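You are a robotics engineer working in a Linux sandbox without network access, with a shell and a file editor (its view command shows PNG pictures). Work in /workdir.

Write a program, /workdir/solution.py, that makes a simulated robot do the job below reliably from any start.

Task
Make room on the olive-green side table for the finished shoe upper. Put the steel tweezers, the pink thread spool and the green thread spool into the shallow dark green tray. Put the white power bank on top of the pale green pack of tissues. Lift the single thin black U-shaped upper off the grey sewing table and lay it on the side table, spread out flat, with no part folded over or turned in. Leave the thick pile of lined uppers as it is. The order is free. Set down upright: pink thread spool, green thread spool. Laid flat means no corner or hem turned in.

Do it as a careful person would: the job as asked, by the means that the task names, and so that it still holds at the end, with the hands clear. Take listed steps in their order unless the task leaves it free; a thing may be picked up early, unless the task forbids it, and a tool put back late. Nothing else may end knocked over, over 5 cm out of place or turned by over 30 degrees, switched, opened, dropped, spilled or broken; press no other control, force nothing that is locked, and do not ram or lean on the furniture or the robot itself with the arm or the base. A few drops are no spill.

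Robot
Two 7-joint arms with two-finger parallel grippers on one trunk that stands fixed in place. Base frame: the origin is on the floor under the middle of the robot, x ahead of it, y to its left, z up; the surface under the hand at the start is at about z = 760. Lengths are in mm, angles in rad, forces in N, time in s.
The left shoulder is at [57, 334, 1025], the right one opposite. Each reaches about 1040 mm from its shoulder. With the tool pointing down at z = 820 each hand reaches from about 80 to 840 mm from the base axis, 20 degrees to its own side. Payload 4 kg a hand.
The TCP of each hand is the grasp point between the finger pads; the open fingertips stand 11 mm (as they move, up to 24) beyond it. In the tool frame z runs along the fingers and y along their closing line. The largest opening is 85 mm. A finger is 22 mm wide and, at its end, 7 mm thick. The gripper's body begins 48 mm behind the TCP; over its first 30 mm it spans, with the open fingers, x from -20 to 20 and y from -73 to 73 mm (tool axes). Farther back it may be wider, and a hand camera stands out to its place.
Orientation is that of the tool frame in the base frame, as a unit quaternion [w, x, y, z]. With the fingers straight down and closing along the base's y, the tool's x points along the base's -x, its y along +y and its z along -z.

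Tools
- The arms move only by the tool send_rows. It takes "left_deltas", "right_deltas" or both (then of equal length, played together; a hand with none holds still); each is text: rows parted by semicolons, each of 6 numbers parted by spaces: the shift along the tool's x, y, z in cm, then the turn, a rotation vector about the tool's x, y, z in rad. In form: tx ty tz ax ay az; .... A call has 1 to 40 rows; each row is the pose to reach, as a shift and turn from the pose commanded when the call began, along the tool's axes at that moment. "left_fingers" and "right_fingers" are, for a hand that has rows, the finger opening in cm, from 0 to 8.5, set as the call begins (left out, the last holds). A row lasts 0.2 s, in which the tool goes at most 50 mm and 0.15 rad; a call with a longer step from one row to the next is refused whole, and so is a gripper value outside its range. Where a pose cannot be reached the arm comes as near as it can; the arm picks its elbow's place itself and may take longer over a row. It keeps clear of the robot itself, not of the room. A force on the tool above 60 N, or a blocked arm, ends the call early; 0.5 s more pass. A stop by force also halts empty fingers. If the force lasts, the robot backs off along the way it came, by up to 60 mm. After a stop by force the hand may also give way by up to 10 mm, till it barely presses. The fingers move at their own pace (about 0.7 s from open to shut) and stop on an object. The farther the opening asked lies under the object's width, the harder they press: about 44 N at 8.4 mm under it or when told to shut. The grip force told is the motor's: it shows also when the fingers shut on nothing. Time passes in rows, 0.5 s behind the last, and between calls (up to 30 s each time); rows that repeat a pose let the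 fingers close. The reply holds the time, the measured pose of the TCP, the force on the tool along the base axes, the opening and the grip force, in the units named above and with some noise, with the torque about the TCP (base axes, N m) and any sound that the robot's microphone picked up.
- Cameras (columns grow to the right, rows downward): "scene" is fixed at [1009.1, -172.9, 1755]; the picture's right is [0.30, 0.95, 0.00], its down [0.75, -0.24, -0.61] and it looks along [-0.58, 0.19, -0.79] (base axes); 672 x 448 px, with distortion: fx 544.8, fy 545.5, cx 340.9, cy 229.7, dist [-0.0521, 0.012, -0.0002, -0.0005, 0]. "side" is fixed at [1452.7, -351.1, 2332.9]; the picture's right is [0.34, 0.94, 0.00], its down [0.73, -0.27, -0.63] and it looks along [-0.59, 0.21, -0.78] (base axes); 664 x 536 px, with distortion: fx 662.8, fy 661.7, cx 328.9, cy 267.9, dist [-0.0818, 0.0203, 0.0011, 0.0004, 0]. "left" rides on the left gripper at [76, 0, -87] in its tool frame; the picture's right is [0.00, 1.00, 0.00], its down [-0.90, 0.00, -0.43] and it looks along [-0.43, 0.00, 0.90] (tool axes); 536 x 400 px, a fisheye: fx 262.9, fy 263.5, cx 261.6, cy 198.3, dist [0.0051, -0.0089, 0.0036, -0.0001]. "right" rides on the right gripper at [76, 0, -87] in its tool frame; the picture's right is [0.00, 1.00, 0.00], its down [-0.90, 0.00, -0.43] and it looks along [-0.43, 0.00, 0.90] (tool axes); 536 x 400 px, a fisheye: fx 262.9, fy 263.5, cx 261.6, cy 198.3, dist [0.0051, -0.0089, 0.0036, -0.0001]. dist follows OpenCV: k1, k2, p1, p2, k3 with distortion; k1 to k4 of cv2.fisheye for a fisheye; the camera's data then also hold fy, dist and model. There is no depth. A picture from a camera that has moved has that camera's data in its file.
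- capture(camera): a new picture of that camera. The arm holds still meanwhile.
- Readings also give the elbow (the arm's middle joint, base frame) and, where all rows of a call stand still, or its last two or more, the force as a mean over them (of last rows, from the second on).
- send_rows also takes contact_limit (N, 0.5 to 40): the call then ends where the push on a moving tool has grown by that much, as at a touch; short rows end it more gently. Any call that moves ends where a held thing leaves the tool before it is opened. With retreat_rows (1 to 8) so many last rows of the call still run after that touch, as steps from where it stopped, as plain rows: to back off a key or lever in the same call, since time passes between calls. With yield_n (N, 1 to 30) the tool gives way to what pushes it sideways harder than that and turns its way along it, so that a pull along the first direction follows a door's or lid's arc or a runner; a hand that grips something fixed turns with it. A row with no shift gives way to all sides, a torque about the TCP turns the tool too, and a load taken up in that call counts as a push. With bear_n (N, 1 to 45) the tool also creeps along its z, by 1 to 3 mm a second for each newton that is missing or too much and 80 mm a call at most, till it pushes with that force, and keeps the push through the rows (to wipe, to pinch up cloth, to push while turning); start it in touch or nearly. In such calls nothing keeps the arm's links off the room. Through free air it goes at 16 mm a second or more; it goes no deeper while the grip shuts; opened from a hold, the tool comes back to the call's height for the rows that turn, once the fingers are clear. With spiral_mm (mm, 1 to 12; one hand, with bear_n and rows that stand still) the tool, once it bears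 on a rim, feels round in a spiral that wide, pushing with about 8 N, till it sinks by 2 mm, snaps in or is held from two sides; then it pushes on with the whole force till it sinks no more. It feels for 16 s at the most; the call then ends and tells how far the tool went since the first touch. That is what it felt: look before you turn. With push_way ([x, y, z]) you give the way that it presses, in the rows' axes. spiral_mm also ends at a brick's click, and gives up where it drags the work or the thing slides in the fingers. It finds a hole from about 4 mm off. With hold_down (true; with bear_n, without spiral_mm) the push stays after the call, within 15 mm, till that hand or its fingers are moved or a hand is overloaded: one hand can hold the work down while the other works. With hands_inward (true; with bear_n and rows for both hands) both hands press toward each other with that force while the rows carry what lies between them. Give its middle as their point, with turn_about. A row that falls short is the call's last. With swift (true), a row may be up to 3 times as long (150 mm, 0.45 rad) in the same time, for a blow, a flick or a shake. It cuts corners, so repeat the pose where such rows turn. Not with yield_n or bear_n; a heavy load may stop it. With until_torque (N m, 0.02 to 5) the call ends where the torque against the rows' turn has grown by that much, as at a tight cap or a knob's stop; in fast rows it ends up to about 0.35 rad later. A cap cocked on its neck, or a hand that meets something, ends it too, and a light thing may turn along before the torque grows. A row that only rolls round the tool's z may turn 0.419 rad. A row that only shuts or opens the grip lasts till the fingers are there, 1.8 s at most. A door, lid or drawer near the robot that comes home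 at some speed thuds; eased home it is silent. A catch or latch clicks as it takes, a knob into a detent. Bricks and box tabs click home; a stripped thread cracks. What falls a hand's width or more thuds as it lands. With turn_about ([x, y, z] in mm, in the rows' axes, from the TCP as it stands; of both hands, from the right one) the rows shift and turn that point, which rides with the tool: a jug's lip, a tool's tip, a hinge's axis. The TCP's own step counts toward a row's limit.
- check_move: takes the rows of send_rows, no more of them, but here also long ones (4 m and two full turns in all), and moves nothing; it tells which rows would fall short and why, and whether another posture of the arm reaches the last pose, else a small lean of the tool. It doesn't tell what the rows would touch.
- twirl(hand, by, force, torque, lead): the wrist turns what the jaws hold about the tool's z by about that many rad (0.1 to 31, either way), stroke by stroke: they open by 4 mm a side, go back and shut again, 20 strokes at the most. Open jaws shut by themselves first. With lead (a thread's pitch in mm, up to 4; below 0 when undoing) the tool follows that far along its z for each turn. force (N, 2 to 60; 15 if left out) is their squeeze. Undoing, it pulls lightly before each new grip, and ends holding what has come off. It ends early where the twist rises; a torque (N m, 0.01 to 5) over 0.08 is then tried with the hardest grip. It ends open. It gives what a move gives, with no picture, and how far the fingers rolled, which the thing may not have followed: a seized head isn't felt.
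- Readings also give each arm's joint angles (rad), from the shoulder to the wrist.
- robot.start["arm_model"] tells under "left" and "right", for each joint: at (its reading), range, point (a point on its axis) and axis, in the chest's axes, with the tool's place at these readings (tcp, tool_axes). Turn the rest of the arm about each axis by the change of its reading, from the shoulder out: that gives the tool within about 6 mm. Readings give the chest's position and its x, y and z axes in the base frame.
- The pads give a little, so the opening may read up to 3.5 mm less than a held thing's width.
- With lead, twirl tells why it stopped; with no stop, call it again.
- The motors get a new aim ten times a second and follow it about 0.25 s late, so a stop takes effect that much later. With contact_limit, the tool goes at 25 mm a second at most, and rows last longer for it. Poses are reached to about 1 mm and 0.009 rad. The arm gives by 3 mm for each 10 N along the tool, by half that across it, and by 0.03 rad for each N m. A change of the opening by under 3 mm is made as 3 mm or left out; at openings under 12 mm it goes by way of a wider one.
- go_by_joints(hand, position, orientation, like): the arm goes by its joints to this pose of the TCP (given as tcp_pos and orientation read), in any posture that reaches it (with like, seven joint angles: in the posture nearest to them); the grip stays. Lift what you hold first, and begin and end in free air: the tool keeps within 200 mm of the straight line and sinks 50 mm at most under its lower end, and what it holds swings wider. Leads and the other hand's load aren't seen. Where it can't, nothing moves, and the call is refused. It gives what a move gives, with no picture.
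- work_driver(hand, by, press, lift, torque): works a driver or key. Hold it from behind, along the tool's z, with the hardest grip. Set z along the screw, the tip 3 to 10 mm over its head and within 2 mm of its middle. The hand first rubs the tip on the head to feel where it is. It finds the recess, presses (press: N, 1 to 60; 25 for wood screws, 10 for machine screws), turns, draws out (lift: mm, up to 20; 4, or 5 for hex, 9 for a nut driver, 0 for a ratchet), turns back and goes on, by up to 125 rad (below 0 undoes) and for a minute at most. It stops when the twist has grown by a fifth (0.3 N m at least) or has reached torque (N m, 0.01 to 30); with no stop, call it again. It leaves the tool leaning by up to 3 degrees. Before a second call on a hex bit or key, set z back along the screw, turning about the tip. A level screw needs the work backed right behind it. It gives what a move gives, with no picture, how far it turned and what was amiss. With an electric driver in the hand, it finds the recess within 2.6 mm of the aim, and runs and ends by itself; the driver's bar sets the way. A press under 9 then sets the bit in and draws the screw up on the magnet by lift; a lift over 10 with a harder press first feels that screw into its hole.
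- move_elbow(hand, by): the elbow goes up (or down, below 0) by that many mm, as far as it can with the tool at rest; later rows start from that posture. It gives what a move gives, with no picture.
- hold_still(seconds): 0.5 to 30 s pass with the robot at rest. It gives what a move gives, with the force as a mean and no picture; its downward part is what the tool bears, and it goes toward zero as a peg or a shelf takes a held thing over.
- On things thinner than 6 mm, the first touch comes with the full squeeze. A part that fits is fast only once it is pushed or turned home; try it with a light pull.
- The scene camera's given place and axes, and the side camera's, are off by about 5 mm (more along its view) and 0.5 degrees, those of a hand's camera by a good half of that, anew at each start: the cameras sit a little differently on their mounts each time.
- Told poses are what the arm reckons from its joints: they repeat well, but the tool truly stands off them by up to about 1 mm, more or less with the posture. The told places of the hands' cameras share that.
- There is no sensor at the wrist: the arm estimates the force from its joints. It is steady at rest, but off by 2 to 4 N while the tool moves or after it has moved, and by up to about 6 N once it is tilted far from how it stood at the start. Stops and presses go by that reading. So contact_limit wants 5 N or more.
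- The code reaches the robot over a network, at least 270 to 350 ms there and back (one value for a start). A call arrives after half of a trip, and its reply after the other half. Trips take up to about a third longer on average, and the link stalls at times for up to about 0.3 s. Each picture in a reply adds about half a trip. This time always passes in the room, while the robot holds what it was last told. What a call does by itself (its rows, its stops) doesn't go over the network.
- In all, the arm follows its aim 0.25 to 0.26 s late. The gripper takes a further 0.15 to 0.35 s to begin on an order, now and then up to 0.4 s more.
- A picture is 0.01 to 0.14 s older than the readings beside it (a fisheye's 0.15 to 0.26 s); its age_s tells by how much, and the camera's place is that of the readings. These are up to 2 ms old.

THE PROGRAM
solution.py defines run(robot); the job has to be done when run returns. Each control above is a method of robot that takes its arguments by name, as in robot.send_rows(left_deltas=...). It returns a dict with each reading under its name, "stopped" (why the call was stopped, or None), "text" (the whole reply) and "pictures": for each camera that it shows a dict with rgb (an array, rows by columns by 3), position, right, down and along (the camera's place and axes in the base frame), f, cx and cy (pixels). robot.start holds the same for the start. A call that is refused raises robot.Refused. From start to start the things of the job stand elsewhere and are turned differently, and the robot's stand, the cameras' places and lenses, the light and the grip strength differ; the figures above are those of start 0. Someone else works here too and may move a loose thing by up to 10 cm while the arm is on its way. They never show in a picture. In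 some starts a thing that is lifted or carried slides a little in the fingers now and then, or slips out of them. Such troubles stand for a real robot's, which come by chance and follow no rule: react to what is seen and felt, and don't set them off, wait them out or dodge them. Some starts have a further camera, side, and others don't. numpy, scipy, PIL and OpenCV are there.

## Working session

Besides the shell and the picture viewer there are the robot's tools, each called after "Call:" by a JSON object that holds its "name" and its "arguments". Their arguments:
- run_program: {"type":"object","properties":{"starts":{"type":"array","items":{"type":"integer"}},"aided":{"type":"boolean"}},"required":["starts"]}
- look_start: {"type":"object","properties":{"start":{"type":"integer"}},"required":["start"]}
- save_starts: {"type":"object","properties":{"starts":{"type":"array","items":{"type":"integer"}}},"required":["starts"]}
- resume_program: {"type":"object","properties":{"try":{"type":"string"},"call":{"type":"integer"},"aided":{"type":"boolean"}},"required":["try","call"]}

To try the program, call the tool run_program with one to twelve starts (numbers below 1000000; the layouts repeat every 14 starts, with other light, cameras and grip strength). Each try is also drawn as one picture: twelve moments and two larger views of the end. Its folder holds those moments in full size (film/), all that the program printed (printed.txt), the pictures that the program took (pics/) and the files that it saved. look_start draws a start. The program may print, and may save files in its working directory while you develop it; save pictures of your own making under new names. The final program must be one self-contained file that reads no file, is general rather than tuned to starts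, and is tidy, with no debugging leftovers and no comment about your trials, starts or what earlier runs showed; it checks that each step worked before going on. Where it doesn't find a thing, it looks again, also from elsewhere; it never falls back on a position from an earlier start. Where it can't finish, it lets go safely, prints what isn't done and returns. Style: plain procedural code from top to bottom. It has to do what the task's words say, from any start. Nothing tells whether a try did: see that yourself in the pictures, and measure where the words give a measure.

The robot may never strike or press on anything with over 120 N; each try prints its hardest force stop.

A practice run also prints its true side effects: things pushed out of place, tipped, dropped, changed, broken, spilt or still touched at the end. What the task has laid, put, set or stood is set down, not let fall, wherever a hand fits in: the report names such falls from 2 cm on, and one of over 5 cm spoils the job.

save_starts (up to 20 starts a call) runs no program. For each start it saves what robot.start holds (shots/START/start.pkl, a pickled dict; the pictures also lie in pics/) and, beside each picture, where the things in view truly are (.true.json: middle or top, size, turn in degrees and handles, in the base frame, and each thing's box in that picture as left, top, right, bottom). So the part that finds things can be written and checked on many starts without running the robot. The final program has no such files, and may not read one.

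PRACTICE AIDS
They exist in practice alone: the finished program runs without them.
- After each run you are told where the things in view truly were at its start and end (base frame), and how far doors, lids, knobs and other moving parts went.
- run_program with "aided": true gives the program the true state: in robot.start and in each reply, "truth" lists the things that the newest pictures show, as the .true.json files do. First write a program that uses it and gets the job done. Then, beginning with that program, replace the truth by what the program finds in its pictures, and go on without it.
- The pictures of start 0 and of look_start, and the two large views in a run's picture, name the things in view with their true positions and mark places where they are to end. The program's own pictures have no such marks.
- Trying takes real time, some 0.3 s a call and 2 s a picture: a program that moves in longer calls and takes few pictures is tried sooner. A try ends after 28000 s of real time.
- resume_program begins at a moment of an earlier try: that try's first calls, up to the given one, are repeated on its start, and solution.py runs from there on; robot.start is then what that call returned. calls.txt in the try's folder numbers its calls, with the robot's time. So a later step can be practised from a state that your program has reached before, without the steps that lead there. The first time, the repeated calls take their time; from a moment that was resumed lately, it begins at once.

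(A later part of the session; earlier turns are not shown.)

Call:
{"name": "run_program", "arguments": {"starts": [95,84,83,87,91,72,76,78], "aided": true}}

```text
start 95: the program ran to its end; ended at 128 s after 49 calls; force stops 0; side effects: none; picture: runs/025_start95/film.png
truly, at the start (base frame, mm): tweezers middle [491.0, 132.0, 764.0], turned -135.0 degrees; bobbin tray middle [408.0, -196.0, 765.0], turned -112.0 degrees; thread spool middle [384.0, 404.0, 781.0], turned 22.0 degrees; thread spool middle [453.0, 310.0, 781.0], turned 61.0 degrees; power bank middle [350.0, 196.0, 770.0], turned -102.0 degrees; pack of tissues middle [398.0, -397.0, 772.0], turned 118.0 degrees; shoe upper middle [674.0, -117.0, 762.0], its own corners [[563.0, -53.0, 762.0], [559.0, -208.0, 762.0], [827.0, -216.0, 762.0], [731.0, 57.0, 762.0]], 100% lying open; side table top [570.0, 400.0, 760.0], turned -90.0 degrees
truly, at the end (base frame, mm): tweezers middle [491.0, 132.0, 764.0], turned -135.0 degrees; bobbin tray middle [412.0, -175.0, 765.0], turned -110.0 degrees; thread spool middle [384.0, 404.0, 781.0], turned 22.0 degrees; thread spool middle [453.0, 310.0, 781.0], turned 61.0 degrees; power bank middle [401.0, -401.0, 794.0], turned -59.0 degrees; pack of tissues middle [398.0, -397.0, 772.0], turned 118.0 degrees; shoe upper middle [674.0, -117.0, 762.0], its own corners [[563.0, -53.0, 762.0], [559.0, -208.0, 762.0], [827.0, -216.0, 762.0], [731.0, 57.0, 762.0]], 100% lying open; side table top [570.0, 400.0, 760.0], turned -90.0 degrees; pre-tension nut middle [463.0, -625.0, 980.0], turned to 135.0 degrees (shut 0.0, open 270.0); foot pressure screw middle [548.0, -587.0, 1019.0], turned to 135.0 degrees (shut 0.0, open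 270.0); winder spindle middle [550.0, -775.0, 996.0], turned to 0.0 degrees (shut 0.0, open 360.0); foot lifter middle [589.0, -570.0, 862.0], turned to -0.0 degrees (shut 0.0, open 80.0); winder latch middle [533.0, -812.0, 1003.0], turned to 0.0 degrees (shut 0.0, open 48.0); presser foot middle [539.0, -588.0, 784.0], slid to -0.0 (shut 0.0, open 13.0); stitch length dial middle [459.0, -812.0, 892.0], turned to 90.0 degrees (shut 0.0, open 180.0); slide plate middle [530.0, -548.0, 760.0], slid to -0.0 (shut 0.0, open 45.0)
truly, parts that move: foot pressure screw turns from 0 (shut) to 270 (open) degrees: 135 at the start, 135 to 135 on the way, 135 at the end; pre-tension nut turns from 0 (shut) to 270 (open) degrees: 135 at the start, 135 to 135 on the way, 135 at the end; foot lifter turns from 0 (shut) to 80 (open) degrees: -0 at the start, -0 to -0 on the way, -0 at the end; needle bar slides from 0 (shut) to 31 (open) mm: 0 at the start, 0 to 0 on the way, 0 at the end; tension nut turns from 0 (shut) to 270 (open) degrees: 135 at the start, 135 to 135 on the way, 135 at the end; take-up lever turns from 0 (shut) to 45 (open) degrees: 0 at the start, 0 to 0 on the way, 0 at the end; slide plate slides from 0 (shut) to 45 (open) mm: -0 at the start, -0 to -0 on the way, -0 at the end; presser foot slides from 0 (shut) to 13 (open) mm: -0 at the start, -0 to -0 on the way, -0 at the end
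Not done: tweezers, pink spool, green spool, shoe upper

start 84: the program ran to its end; ended at 161 s after 63 calls; force stops 0; side effects: none; picture: runs/025_start84/film.png
truly, at the start (base frame, mm): tweezers middle [340.0, 95.0, 764.0], turned -85.0 degrees; bobbin tray middle [310.0, -280.0, 765.0], turned -90.0 degrees; thread spool middle [370.0, 250.0, 781.0], turned -90.0 degrees; thread spool middle [470.0, 150.0, 781.0], turned -90.0 degrees; power bank middle [274.0, 141.0, 770.0], turned -87.0 degrees; pack of tissues middle [370.0, -450.0, 772.0], turned -90.0 degrees; shoe upper middle [574.0, -116.0, 762.0], its own corners [[463.0, -53.0, 762.0], [459.0, -208.0, 762.0], [727.0, -216.0, 762.0], [631.0, 57.0, 762.0]], 100% lying open; side table top [470.0, 400.0, 760.0], turned -90.0 degrees; lined upper middle [674.0, -472.0, 762.0], its own corners [[555.0, -398.0, 762.0], [546.0, -541.0, 762.0], [790.0, -613.0, 762.0], [780.0, -323.0, 761.0]], 100% lying open; foot pressure screw middle [448.0, -587.0, 1019.0], turned to 135.0 degrees (shut 0.0, open 270.0); lined upper middle [676.0, -486.0, 771.0], its own corners [[550.0, -413.0, 771.0], [555.0, -557.0, 771.0], [778.0, -637.0, 770.0], [796.0, -348.0, 771.0]], 100% lying open
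truly, at the end (base frame, mm): tweezers middle [340.0, 95.0, 764.0], turned -85.0 degrees; bobbin tray middle [307.0, -241.0, 765.0], turned -86.0 degrees; thread spool middle [370.0, 250.0, 781.0], turned -90.0 degrees; thread spool middle [470.0, 150.0, 781.0], turned -90.0 degrees; power bank middle [370.0, -453.0, 794.0], turned -92.0 degrees; pack of tissues middle [370.0, -454.0, 772.0], turned -90.0 degrees; shoe upper middle [574.0, -116.0, 762.0], its own corners [[463.0, -53.0, 762.0], [459.0, -208.0, 762.0], [727.0, -216.0, 762.0], [631.0, 57.0, 762.0]], 100% lying open; side table top [470.0, 400.0, 760.0], turned -90.0 degrees; foot pressure screw middle [448.0, -587.0, 1019.0], turned to 135.0 degrees (shut 0.0, open 270.0); pre-tension nut middle [363.0, -625.0, 980.0], turned to 135.0 degrees (shut 0.0, open 270.0); foot lifter middle [489.0, -570.0, 862.0], turned to -0.0 degrees (shut 0.0, open 80.0); winder spindle middle [450.0, -775.0, 996.0], turned to 0.0 degrees (shut 0.0, open 360.0); winder latch middle [433.0, -812.0, 1003.0], turned to 0.0 degrees (shut 0.0, open 48.0); presser foot middle [439.0, -588.0, 784.0], slid to -0.0 (shut 0.0, open 13.0); slide plate middle [430.0, -548.0, 760.0], slid to -0.0 (shut 0.0, open 45.0); seam key middle [456.0, -875.0, 1025.0], slid to -0.0 (shut 0.0, open 3.0)
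truly, parts that move: foot pressure screw turns from 0 (shut) to 270 (open) degrees: 135 at the start, 135 to 135 on the way, 135 at the end; foot lifter turns from 0 (shut) to 80 (open) degrees: -0 at the start, -0 to -0 on the way, -0 at the end; pre-tension nut turns from 0 (shut) to 270 (open) degrees: 135 at the start, 135 to 135 on the way, 135 at the end; slide plate slides from 0 (shut) to 45 (open) mm: -0 at the start, -0 to -0 on the way, -0 at the end; presser foot slides from 0 (shut) to 13 (open) mm: -0 at the start, -0 to -0 on the way, -0 at the end; tension nut turns from 0 (shut) to 270 (open) degrees: 135 at the start, 135 to 135 on the way, 135 at the end; winder spindle turns from 0 (shut) to 360 (open) degrees: 0 at the start, 0 to 0 on the way, 0 at the end; winder latch turns from 0 (shut) to 48 (open) degrees: 0 at the start, 0 to 0 on the way, 0 at the end
Not done: tweezers, pink spool, green spool, shoe upper

start 83: the program ran to its end; ended at 237 s after 98 calls; force stops 0; side effects: none; picture: runs/025_start83/film.png
truly, at the start (base frame, mm): tweezers middle [413.0, 196.0, 764.0], turned -69.0 degrees; bobbin tray middle [348.0, -214.0, 765.0], turned -159.0 degrees; thread spool middle [503.0, 490.0, 781.0], turned 24.0 degrees; thread spool middle [550.0, 414.0, 781.0], turned -150.0 degrees; power bank middle [300.0, 130.0, 770.0], turned -153.0 degrees; pack of tissues middle [374.0, -411.0, 772.0], turned -114.0 degrees; shoe upper middle [624.0, -117.0, 762.0], its own corners [[513.0, -53.0, 762.0], [509.0, -208.0, 762.0], [777.0, -216.0, 762.0], [681.0, 57.0, 762.0]], 100% lying open; side table top [520.0, 400.0, 760.0], turned -90.0 degrees
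truly, at the end (base frame, mm): tweezers middle [413.0, 196.0, 764.0], turned -69.0 degrees; bobbin tray middle [345.0, -192.0, 765.0], turned -165.0 degrees; thread spool middle [503.0, 490.0, 781.0], turned 24.0 degrees; thread spool middle [550.0, 414.0, 781.0], turned -150.0 degrees; power bank middle [373.0, -415.0, 794.0], turned 33.0 degrees; pack of tissues middle [374.0, -412.0, 772.0], turned -114.0 degrees; shoe upper middle [624.0, -117.0, 762.0], its own corners [[513.0, -53.0, 762.0], [509.0, -208.0, 762.0], [777.0, -216.0, 762.0], [681.0, 57.0, 762.0]], 100% lying open; side table top [520.0, 400.0, 760.0], turned -90.0 degrees; foot pressure screw middle [498.0, -587.0, 1019.0], turned to 135.0 degrees (shut 0.0, open 270.0); pre-tension nut middle [413.0, -625.0, 980.0], turned to 135.0 degrees (shut 0.0, open 270.0); tension nut middle [420.0, -624.0, 877.0], turned to 135.0 degrees (shut 0.0, open 270.0); winder spindle middle [500.0, -775.0, 996.0], turned to 0.0 degrees (shut 0.0, open 360.0); foot lifter middle [539.0, -570.0, 862.0], turned to -0.0 degrees (shut 0.0, open 80.0); winder latch middle [483.0, -812.0, 1003.0], turned to 0.0 degrees (shut 0.0, open 48.0); presser foot middle [489.0, -588.0, 784.0], slid to -0.0 (shut 0.0, open 13.0); stitch length dial middle [409.0, -812.0, 892.0], turned to 90.0 degrees (shut 0.0, open 180.0)
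truly, parts that move: foot pressure screw turns from 0 (shut) to 270 (open) degrees: 135 at the start, 135 to 135 on the way, 135 at the end; pre-tension nut turns from 0 (shut) to 270 (open) degrees: 135 at the start, 135 to 135 on the way, 135 at the end; foot lifter turns from 0 (shut) to 80 (open) degrees: -0 at the start, -0 to -0 on the way, -0 at the end; needle bar slides from 0 (shut) to 31 (open) mm: 0 at the start, 0 to 0 on the way, 0 at the end; take-up lever turns from 0 (shut) to 45 (open) degrees: 0 at the start, 0 to 0 on the way, 0 at the end; slide plate slides from 0 (shut) to 45 (open) mm: -0 at the start, -0 to -0 on the way, -0 at the end; presser foot slides from 0 (shut) to 13 (open) mm: -0 at the start, -0 to -0 on the way, -0 at the end; tension nut turns from 0 (shut) to 270 (open) degrees: 135 at the start, 135 to 135 on the way, 135 at the end
Not done: tweezers, pink spool, green spool, shoe upper

start 87: the program ran to its end; ended at 172 s after 66 calls; force stops 0; side effects: none; picture: runs/025_start87/film.png
truly, at the start (base frame, mm): tweezers middle [279.0, 143.0, 764.0], turned -129.0 degrees; bobbin tray middle [304.0, -99.0, 765.0], turned -178.0 degrees; thread spool middle [419.0, 542.0, 781.0], turned 60.0 degrees; thread spool middle [358.0, 522.0, 781.0], turned -108.0 degrees; power bank middle [494.0, 371.0, 770.0], turned 74.0 degrees; pack of tissues middle [331.0, -322.0, 772.0], turned 90.0 degrees; shoe upper middle [574.0, -66.0, 762.0], its own corners [[463.0, -3.0, 762.0], [459.0, -158.0, 762.0], [727.0, -166.0, 762.0], [631.0, 107.0, 762.0]], 100% lying open; side table top [470.0, 450.0, 760.0], turned -90.0 degrees
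truly, at the end (base frame, mm): tweezers middle [279.0, 143.0, 764.0], turned -129.0 degrees; bobbin tray middle [304.0, -99.0, 765.0], turned -178.0 degrees; thread spool middle [419.0, 542.0, 781.0], turned 60.0 degrees; thread spool middle [358.0, 522.0, 781.0], turned -108.0 degrees; power bank middle [330.0, -315.0, 794.0], turned 89.0 degrees; pack of tissues middle [331.0, -324.0, 772.0], turned 90.0 degrees; shoe upper middle [574.0, -66.0, 762.0], its own corners [[463.0, -3.0, 762.0], [459.0, -158.0, 762.0], [727.0, -166.0, 762.0], [631.0, 107.0, 762.0]], 100% lying open; side table top [470.0, 450.0, 760.0], turned -90.0 degrees; foot pressure screw middle [448.0, -537.0, 1019.0], turned to 135.0 degrees (shut 0.0, open 270.0); pre-tension nut middle [363.0, -575.0, 980.0], turned to 135.0 degrees (shut 0.0, open 270.0); winder spindle middle [450.0, -725.0, 996.0], turned to 0.0 degrees (shut 0.0, open 360.0); winder latch middle [433.0, -762.0, 1003.0], turned to 0.0 degrees (shut 0.0, open 48.0); foot lifter middle [489.0, -520.0, 862.0], turned to -0.0 degrees (shut 0.0, open 80.0); seam key middle [456.0, -825.0, 1025.0], slid to -0.0 (shut 0.0, open 3.0); presser foot middle [439.0, -538.0, 784.0], slid to -0.0 (shut 0.0, open 13.0); tack key middle [456.0, -864.0, 1025.0], slid to -0.0 (shut 0.0, open 3.0)
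truly, parts that move: pre-tension nut turns from 0 (shut) to 270 (open) degrees: 135 at the start, 135 to 135 on the way, 135 at the end; foot lifter turns from 0 (shut) to 80 (open) degrees: -0 at the start, -0 to -0 on the way, -0 at the end; tension nut turns from 0 (shut) to 270 (open) degrees: 135 at the start, 135 to 135 on the way, 135 at the end; slide plate slides from 0 (shut) to 45 (open) mm: -0 at the start, -0 to -0 on the way, -0 at the end; presser foot slides from 0 (shut) to 13 (open) mm: -0 at the start, -0 to -0 on the way, -0 at the end; foot pressure screw turns from 0 (shut) to 270 (open) degrees: 135 at the start, 135 to 135 on the way, 135 at the end; winder spindle turns from 0 (shut) to 360 (open) degrees: 0 at the start, 0 to 0 on the way, 0 at the end; needle bar slides from 0 (shut) to 31 (open) mm: 0 at the start, 0 to 0 on the way, 0 at the end
Not done: tweezers, pink spool, green spool, shoe upper

start 91: the program ran to its end; ended at 128 s after 49 calls; force stops 0; side effects: none; picture: runs/025_start91/film.png
truly, at the start (base frame, mm): tweezers middle [508.0, 417.0, 764.0], turned -113.0 degrees; bobbin tray middle [448.0, -55.0, 765.0], turned -2.0 degrees; thread spool middle [668.0, 255.0, 781.0], turned -43.0 degrees; thread spool middle [651.0, 407.0, 781.0], turned 171.0 degrees; power bank middle [412.0, 219.0, 770.0], turned -106.0 degrees; pack of tissues middle [516.0, -291.0, 772.0], turned -47.0 degrees; shoe upper middle [674.0, -66.0, 762.0], its own corners [[563.0, -3.0, 762.0], [559.0, -158.0, 762.0], [827.0, -166.0, 762.0], [731.0, 107.0, 762.0]], 100% lying open; side table top [570.0, 450.0, 760.0], turned -90.0 degrees
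truly, at the end (base frame, mm): tweezers middle [508.0, 417.0, 764.0], turned -113.0 degrees; bobbin tray middle [448.0, -55.0, 765.0], turned -2.0 degrees; thread spool middle [668.0, 255.0, 781.0], turned -43.0 degrees; thread spool middle [651.0, 407.0, 781.0], turned 171.0 degrees; power bank middle [518.0, -294.0, 794.0], turned -44.0 degrees; pack of tissues middle [516.0, -291.0, 772.0], turned -47.0 degrees; shoe upper middle [674.0, -66.0, 762.0], its own corners [[563.0, -3.0, 762.0], [559.0, -158.0, 762.0], [827.0, -166.0, 762.0], [731.0, 107.0, 762.0]], 100% lying open; side table top [570.0, 450.0, 760.0], turned -90.0 degrees; pre-tension nut middle [463.0, -575.0, 980.0], turned to 135.0 degrees (shut 0.0, open 270.0); foot pressure screw middle [548.0, -537.0, 1019.0], turned to 135.0 degrees (shut 0.0, open 270.0); tension nut middle [471.0, -574.0, 877.0], turned to 135.0 degrees (shut 0.0, open 270.0); winder spindle middle [550.0, -725.0, 996.0], turned to 0.0 degrees (shut 0.0, open 360.0); winder latch middle [533.0, -762.0, 1003.0], turned to 0.0 degrees (shut 0.0, open 48.0); foot lifter middle [589.0, -520.0, 862.0], turned to -0.0 degrees (shut 0.0, open 80.0); stitch length dial middle [459.0, -762.0, 892.0], turned to 90.0 degrees (shut 0.0, open 180.0); seam key middle [556.0, -825.0, 1025.0], slid to -0.0 (shut 0.0, open 3.0)
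truly, parts that move: foot pressure screw turns from 0 (shut) to 270 (open) degrees: 135 at the start, 135 to 135 on the way, 135 at the end; pre-tension nut turns from 0 (shut) to 270 (open) degrees: 135 at the start, 135 to 135 on the way, 135 at the end; foot lifter turns from 0 (shut) to 80 (open) degrees: -0 at the start, -0 to -0 on the way, -0 at the end; tension nut turns from 0 (shut) to 270 (open) degrees: 135 at the start, 135 to 135 on the way, 135 at the end; needle bar slides from 0 (shut) to 31 (open) mm: 0 at the start, 0 to 0 on the way, 0 at the end; slide plate slides from 0 (shut) to 45 (open) mm: -0 at the start, -0 to -0 on the way, -0 at the end; presser foot slides from 0 (shut) to 13 (open) mm: -0 at the start, -0 to -0 on the way, -0 at the end; take-up lever turns from 0 (shut) to 45 (open) degrees: 0 at the start, 0 to 0 on the way, 0 at the end
Not done: tweezers, pink spool, green spool, shoe upper

start 72: the program ran to its end; ended at 167 s after 63 calls; force stops 0; side effects: none; picture: runs/025_start72/film.png
truly, at the start (base frame, mm): tweezers middle [614.0, 154.0, 764.0], turned -157.0 degrees; bobbin tray middle [431.0, -253.0, 765.0], turned -80.0 degrees; thread spool middle [615.0, 654.0, 781.0], turned 147.0 degrees; thread spool middle [500.0, 216.0, 781.0], turned 54.0 degrees; power bank middle [502.0, 474.0, 770.0], turned 0.0 degrees; pack of tissues middle [571.0, -356.0, 772.0], turned 3.0 degrees; shoe upper middle [674.0, -66.0, 762.0], its own corners [[563.0, -3.0, 762.0], [559.0, -158.0, 762.0], [827.0, -166.0, 762.0], [731.0, 107.0, 762.0]], 100% lying open; side table top [570.0, 450.0, 760.0], turned -90.0 degrees
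truly, at the end (base frame, mm): tweezers middle [614.0, 154.0, 764.0], turned -157.0 degrees; bobbin tray middle [431.0, -253.0, 765.0], turned -80.0 degrees; thread spool middle [615.0, 654.0, 781.0], turned 147.0 degrees; thread spool middle [500.0, 216.0, 781.0], turned 54.0 degrees; power bank middle [574.0, -358.0, 794.0], turned -86.0 degrees; pack of tissues middle [571.0, -357.0, 772.0], turned 3.0 degrees; shoe upper middle [677.0, -62.0, 762.0], its own corners [[567.0, 4.0, 762.0], [559.0, -151.0, 762.0], [828.0, -165.0, 762.0], [737.0, 111.0, 762.0]], 100% lying open; side table top [570.0, 450.0, 760.0], turned -90.0 degrees; pre-tension nut middle [463.0, -575.0, 980.0], turned to 135.0 degrees (shut 0.0, open 270.0); foot pressure screw middle [548.0, -537.0, 1019.0], turned to 135.0 degrees (shut 0.0, open 270.0); tension nut middle [471.0, -574.0, 877.0], turned to 135.0 degrees (shut 0.0, open 270.0); winder spindle middle [550.0, -725.0, 996.0], turned to 0.0 degrees (shut 0.0, open 360.0); winder latch middle [533.0, -762.0, 1003.0], turned to 0.0 degrees (shut 0.0, open 48.0); foot lifter middle [589.0, -520.0, 862.0], turned to -0.0 degrees (shut 0.0, open 80.0); stitch length dial middle [459.0, -762.0, 892.0], turned to 90.0 degrees (shut 0.0, open 180.0); seam key middle [556.0, -825.0, 1025.0], slid to -0.0 (shut 0.0, open 3.0)
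truly, parts that move: foot pressure screw turns from 0 (shut) to 270 (open) degrees: 135 at the start, 135 to 135 on the way, 135 at the end; take-up lever turns from 0 (shut) to 45 (open) degrees: 0 at the start, 0 to 0 on the way, 0 at the end; pre-tension nut turns from 0 (shut) to 270 (open) degrees: 135 at the start, 135 to 135 on the way, 135 at the end; foot lifter turns from 0 (shut) to 80 (open) degrees: -0 at the start, -0 to -0 on the way, -0 at the end; tension nut turns from 0 (shut) to 270 (open) degrees: 135 at the start, 135 to 135 on the way, 135 at the end; slide plate slides from 0 (shut) to 45 (open) mm: -0 at the start, -0 to -0 on the way, -0 at the end; presser foot slides from 0 (shut) to 13 (open) mm: -0 at the start, -0 to -0 on the way, -0 at the end; winder spindle turns from 0 (shut) to 360 (open) degrees: 0 at the start, 0 to 0 on the way, 0 at the end
Not done: tweezers, pink spool, green spool, shoe upper

start 76: the program ran to its end; ended at 120 s after 43 calls; force stops 0; side effects: none; picture: runs/025_start76/film.png
truly, at the start (base frame, mm): tweezers middle [401.0, 119.0, 764.0], turned -124.0 degrees; bobbin tray middle [305.0, -135.0, 765.0], turned -41.0 degrees; thread spool middle [427.0, 554.0, 781.0], turned 140.0 degrees; thread spool middle [306.0, 377.0, 781.0], turned -50.0 degrees; power bank middle [295.0, 82.0, 770.0], turned 25.0 degrees; pack of tissues middle [264.0, -517.0, 772.0], turned -10.0 degrees; shoe upper middle [574.0, -166.0, 762.0], its own corners [[463.0, -103.0, 762.0], [459.0, -258.0, 762.0], [727.0, -266.0, 762.0], [631.0, 7.0, 762.0]], 100% lying open; side table top [470.0, 350.0, 760.0], turned -90.0 degrees
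truly, at the end (base frame, mm): tweezers middle [401.0, 119.0, 764.0], turned -124.0 degrees; bobbin tray middle [305.0, -135.0, 765.0], turned -41.0 degrees; thread spool middle [427.0, 554.0, 781.0], turned 140.0 degrees; thread spool middle [306.0, 377.0, 781.0], turned -50.0 degrees; power bank middle [272.0, -509.0, 794.0], turned 139.0 degrees; pack of tissues middle [264.0, -518.0, 772.0], turned -10.0 degrees; shoe upper middle [574.0, -166.0, 762.0], its own corners [[463.0, -103.0, 762.0], [459.0, -258.0, 762.0], [727.0, -266.0, 762.0], [631.0, 7.0, 762.0]], 100% lying open; side table top [470.0, 350.0, 760.0], turned -90.0 degrees; foot pressure screw middle [448.0, -637.0, 1019.0], turned to 135.0 degrees (shut 0.0, open 270.0); pre-tension nut middle [363.0, -675.0, 980.0], turned to 135.0 degrees (shut 0.0, open 270.0); foot lifter middle [489.0, -620.0, 862.0], turned to -0.0 degrees (shut 0.0, open 80.0); winder spindle middle [450.0, -825.0, 996.0], turned to 0.0 degrees (shut 0.0, open 360.0); winder latch middle [433.0, -862.0, 1003.0], turned to 0.0 degrees (shut 0.0, open 48.0); presser foot middle [439.0, -638.0, 784.0], slid to -0.0 (shut 0.0, open 13.0); slide plate middle [430.0, -598.0, 760.0], slid to -0.0 (shut 0.0, open 45.0)
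truly, parts that move: foot pressure screw turns from 0 (shut) to 270 (open) degrees: 135 at the start, 135 to 135 on the way, 135 at the end; foot lifter turns from 0 (shut) to 80 (open) degrees: -0 at the start, -0 to -0 on the way, -0 at the end; slide plate slides from 0 (shut) to 45 (open) mm: -0 at the start, -0 to -0 on the way, -0 at the end; presser foot slides from 0 (shut) to 13 (open) mm: -0 at the start, -0 to -0 on the way, -0 at the end; pre-tension nut turns from 0 (shut) to 270 (open) degrees: 135 at the start, 135 to 135 on the way, 135 at the end; tension nut turns from 0 (shut) to 270 (open) degrees: 135 at the start, 135 to 135 on the way, 135 at the end; needle bar slides from 0 (shut) to 31 (open) mm: 0 at the start, 0 to 0 on the way, 0 at the end; take-up lever turns from 0 (shut) to 45 (open) degrees: 0 at the start, 0 to 0 on the way, 0 at the end
Not done: tweezers, pink spool, green spool, shoe upper

start 78: the program ran to its end; ended at 286 s after 125 calls; force stops 0; side effects: power bank tipped; power bank was let fall 4 cm into its place; picture: runs/025_start78/film.png
truly, at the start (base frame, mm): tweezers middle [641.0, 230.0, 764.0], turned -56.0 degrees; bobbin tray middle [421.0, -80.0, 765.0], turned 147.0 degrees; thread spool middle [455.0, 260.0, 781.0], turned -93.0 degrees; thread spool middle [676.0, 369.0, 781.0], turned -140.0 degrees; power bank middle [366.0, 300.0, 770.0], turned 108.0 degrees; pack of tissues middle [484.0, -455.0, 772.0], turned 114.0 degrees; shoe upper middle [674.0, -117.0, 762.0], its own corners [[563.0, -53.0, 762.0], [559.0, -208.0, 762.0], [827.0, -216.0, 762.0], [731.0, 57.0, 762.0]], 100% lying open; side table top [570.0, 400.0, 760.0], turned -90.0 degrees
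truly, at the end (base frame, mm): tweezers middle [641.0, 230.0, 764.0], turned -56.0 degrees; bobbin tray middle [421.0, -80.0, 765.0], turned 147.0 degrees; thread spool middle [455.0, 260.0, 781.0], turned -93.0 degrees; thread spool middle [676.0, 369.0, 781.0], turned -140.0 degrees; power bank middle [459.0, -371.0, 791.0], turned -31.0 degrees; pack of tissues middle [486.0, -457.0, 772.0], turned 115.0 degrees; shoe upper middle [674.0, -117.0, 762.0], its own corners [[563.0, -53.0, 762.0], [559.0, -208.0, 762.0], [827.0, -216.0, 762.0], [731.0, 57.0, 762.0]], 100% lying open; side table top [570.0, 400.0, 760.0], turned -90.0 degrees; pre-tension nut middle [463.0, -625.0, 980.0], turned to 135.0 degrees (shut 0.0, open 270.0); foot pressure screw middle [548.0, -587.0, 1019.0], turned to 135.0 degrees (shut 0.0, open 270.0); winder spindle middle [550.0, -775.0, 996.0], turned to 0.0 degrees (shut 0.0, open 360.0); foot lifter middle [589.0, -570.0, 862.0], turned to -0.0 degrees (shut 0.0, open 80.0); winder latch middle [533.0, -812.0, 1003.0], turned to 0.0 degrees (shut 0.0, open 48.0); presser foot middle [539.0, -588.0, 784.0], slid to -0.0 (shut 0.0, open 13.0); stitch length dial middle [459.0, -812.0, 892.0], turned to 90.0 degrees (shut 0.0, open 180.0); slide plate middle [530.0, -548.0, 760.0], slid to -0.0 (shut 0.0, open 45.0)
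truly, parts that move: foot pressure screw turns from 0 (shut) to 270 (open) degrees: 135 at the start, 135 to 135 on the way, 135 at the end; pre-tension nut turns from 0 (shut) to 270 (open) degrees: 135 at the start, 135 to 135 on the way, 135 at the end; foot lifter turns from 0 (shut) to 80 (open) degrees: -0 at the start, -0 to -0 on the way, -0 at the end; tension nut turns from 0 (shut) to 270 (open) degrees: 135 at the start, 135 to 135 on the way, 135 at the end; take-up lever turns from 0 (shut) to 45 (open) degrees: 0 at the start, 0 to 0 on the way, 0 at the end; slide plate slides from 0 (shut) to 45 (open) mm: -0 at the start, -0 to -0 on the way, -0 at the end; presser foot slides from 0 (shut) to 13 (open) mm: -0 at the start, -0 to -0 on the way, -0 at the end; winder spindle turns from 0 (shut) to 360 (open) degrees: 0 at the start, 0 to 0 on the way, 0 at the end
Not done: tweezers, pink spool, green spool, power bank, shoe upper
```

```bash
cd /workdir && for s in 78; do echo == $s; awk '$1>55' runs/025_start$s/out.txt | grep -vE "straighten|joints|spot <(twee|pink|green|shoe)|carry" | cut -c1-140 | grep -vE "lower.*False" | head -42; done
```

```text
== 78
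  58.0 !! send right err 1 [369 299 840 0.32 0.00] w 46.2 stopped in row 6 (right hand): the held thing left the tool; the commanded pose is
  58.0 take  right power bank [369 299 782 0.32 0.00] -> False | z 840.4 w 46.2 F [1.0, 0.2, 0.3]
  64.9 look#5 right [369 300 890 0.32 0.00]
  64.9   spot  <power  367,301 yaw 24 s0.83 v1.00> err +2 -1
  67.5 look#6 right [366 301 890 0.42 0.00]
  67.5   spot  <power  367,302 yaw 24 s0.89 v1.00> err +2 -0
  67.5 approach  power bank -> (22.0 right [367 302 782 0.42 0.00] final_drop)
  78.1 take  right power bank [367 302 782 0.42 0.00] -> True | z 840.0 w 62.2 F [0.6, 0.0, -1.5]
  85.4 look#7 right [484 -456 840 0.42 -0.00]
  85.4   spot  <pack o 484,-457 yaw 25 s0.69 v0.36> err +0 -2
  85.4 FAULT bank 0.3953567674131353
  95.8 look#8 right [476 -405 890 0.42 -0.00]
  95.8   spot NONE power bank <power  519,-420 yaw 23 hi s0.34 v1.00> true [459.0, -371.0, 791.0] tilt 90
 100.2 look#9 right [476 -405 940 -0.78 -0.00]
 100.2   spot NONE power bank <power  443,-483 yaw 118 hi s0.40 v1.00> true [459.0, -371.0, 791.0] tilt 90
 103.7 look#10 left [430 370 1090 0.00 0.00]
 103.7 look#11 right [430 -240 1090 -0.00 -0.00]
 107.1 look#12 left [600 370 1090 0.00 0.20]
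 107.1 look#13 right [600 -200 1090 -0.00 0.20]
 107.1   spot  <power  539,-422 yaw 115 hi s0.60 v1.00> err +80 -51 tilt 90
 107.1 search  (power bank) -> None
 117.9 look#14 right [540 -422 890 -1.14 -0.00]
 117.9   spot NONE power bank <power  447,-482 yaw 118 hi s0.46 v0.95> true [459.0, -371.0, 791.0] tilt 90
 122.4 look#15 right [540 -423 940 0.06 0.00]
 122.4   spot NONE power bank <power  548,-431 yaw 115 hi s0.45 v1.00> true [459.0, -371.0, 791.0] tilt 90
 122.4 lose power bank -> None
 122.4 approach  power bank -> None
 125.8 look#16 left [430 370 1090 0.00 0.00]
 125.8 look#17 right [430 -240 1090 0.00 -0.00]
 129.3 look#18 left [600 370 1089 -0.00 0.20]
 129.3 look#19 right [600 -200 1090 -0.00 0.20]
 129.3   spot  <power  539,-421 yaw 115 hi s0.59 v1.00> err +80 -50 tilt 90
 129.3 search  (power bank) -> None
 141.0 look#20 right [539 -421 890 -1.14 0.00]
 141.0   spot NONE power bank <power  450,-486 yaw 118 hi s0.44 v0.98> true [459.0, -371.0, 791.0] tilt 90
 145.4 look#21 right [539 -421 940 0.06 0.00]
 145.4   spot NONE power bank <power  544,-432 yaw 118 hi s0.22 v1.00> true [459.0, -371.0, 791.0] tilt 90
 145.4 lose power bank -> None
 145.4 approach  power bank -> None
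 149.0 look#22 left [430 369 1090 -0.00 0.00]
 149.0 look#23 right [430 -240 1090 0.00 -0.00]
 152.5 look#24 left [600 370 1090 0.00 0.20]
```

```bash
cd /workdir && awk 'length>120 {print FILENAME":"FNR": "length}' src/*.py | wc -l; python -m pyflakes --version 2>&1 | head -1; python -m black --version 2>&1 | head -1; cat dev/t1.py | head -40; cat dev/vt.py
```

```text
47
python3.13: No module named pyflakes
python3.13: No module named black
from pv import *
M=module(ALL); ims=[]
np.set_printoptions(precision=2)
for a in sys.argv[1:]:
    run,k,n=a.split(':'); p=U.loadlog(runname(run))[int(k)]; v=restore(M,p)
    n=next(x for x in KEY if x.startswith(n)); ts=[t for t in p['truth'] if t['name']==KEY[n].replace('pink','thread spool').replace('green','thread spool')]
    c=np.array(ts[-1 if n==M.GREEN else 0]['centre'],float); print(a,c,parts(M,n,v,c[:2],760.+24*(c[2]>790)), M.top_view(v,c[:2]+M.circle(9,4).reshape(2,2,2),c[2]+21)[0].mean((0,1)) if 'spool' in n else '')
    u,w=M.project(v,c).astype(int); ims.append(cv2.resize(cv2.copyMakeBorder(p['rgb'],110,110,110,110,0)[w:w+220,u:u+220],None,fx=1.5,fy=1.5))
U.save('m.png',U.grid(ims,4))
import sys,time;sys.path.insert(0,'/workdir/dev')
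import util as U, numpy as np, cv2
from scipy.spatial.transform import Rotation
np.set_printoptions(precision=1,suppress=True,linewidth=220)
def module(files=('a_head','b_vision')):
    import types; M=types.ModuleType('M')
    exec(''.join(open(f'/workdir/src/{f}.py').read() for f in files),M.__dict__); return M
def view_of(M,p,held=None):
    h=p['cam'];tcp,R=p['tool'];x,y,z,w=Rotation.from_matrix(R).as_quat()
    M.readings.update({h+'_tcp_pos':tcp,h+'_orientation':[w,x,y,z],h+'_width':p['opening']})
    return M.make_view(h,p,held)
def start_view(M,st,h):
    M.readings.update(st); return M.make_view(h,st['pictures'][h])
KEY={'tweezers':'tweezers','pink spool':'pink','green spool':'green','power bank':'power bank','tray':'bobbin tray','pack of tissues':'pack of tissues','shoe upper':'shoe upper','side table':'side table'}
def true_pose(T,n):
    t=T[KEY[n]]
    if n=='side table': return np.array(t['top'][:2])+[0,-55],0
    if n=='shoe upper':
        oc=np.array(t['own_corners']);d=oc[3]-oc[2]; return np.array(t['centre'][:2]),np.arctan2(-d[0],d[1])
    return np.array(t['centre'][:2]),np.radians(t['yaw']+(90 if n in('power bank','pack of tissues') else 0))
def err(M,f,T):
    xy,yaw=true_pose(T,f['name']);d=f['xy']-xy
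    dy=0 if 'spool' in f['name'] else np.degrees(M.wrap(f['yaw']-yaw,np.pi*(2 if f['name']=='shoe upper' else 1)))
    return '%s(%+.0f,%+.0f,%+.0f)%s%.2f'%(f['name'][:4],d[0],d[1],dy,'L' if f['stance']=='lying' else ' ',f['score'])
if __name__=='__main__':
  M=module()
  for s in [1,4,5,16,20,23]:
    L=U.loadlog(f'005_start{s}');st=U.load(s);T=U.truth_of(s);M.mounts.clear()
    for h in M.HANDS: M.calibrate(h,[start_view(M,st,h)]+[view_of(M,p) for p in L[:4] if p['cam']==h])
    V=[view_of(M,p) for p in L]
    t=time.time()
    print(s,M.mounts['left']-M.CAMERA_MOUNT,M.mounts['right']-M.CAMERA_MOUNT)
    print('  survey',*[err(M,M.find(n,V[:4],(520,50) if n!='side table' else (520,340),(330,700) if n!='side table' else 130),T) for n in KEY],'t=%.1f'%(time.time()-t))
    names=['tweezers','pink spool','green spool','power bank','tray','pack of tissues','shoe upper']
    t=time.time()
    print('  close ',*[err(M,M.find(n,[v],true_pose(T,n)[0]+5,40),T) for n,v in zip(names,V[4:])],'t=%.1f'%(time.time()-t))
    M.mounts.clear()
    print('  nocal ',*[err(M,M.find(n,[v],true_pose(T,n)[0]+5,40),T) for n,v in zip(names,V[4:])])
```

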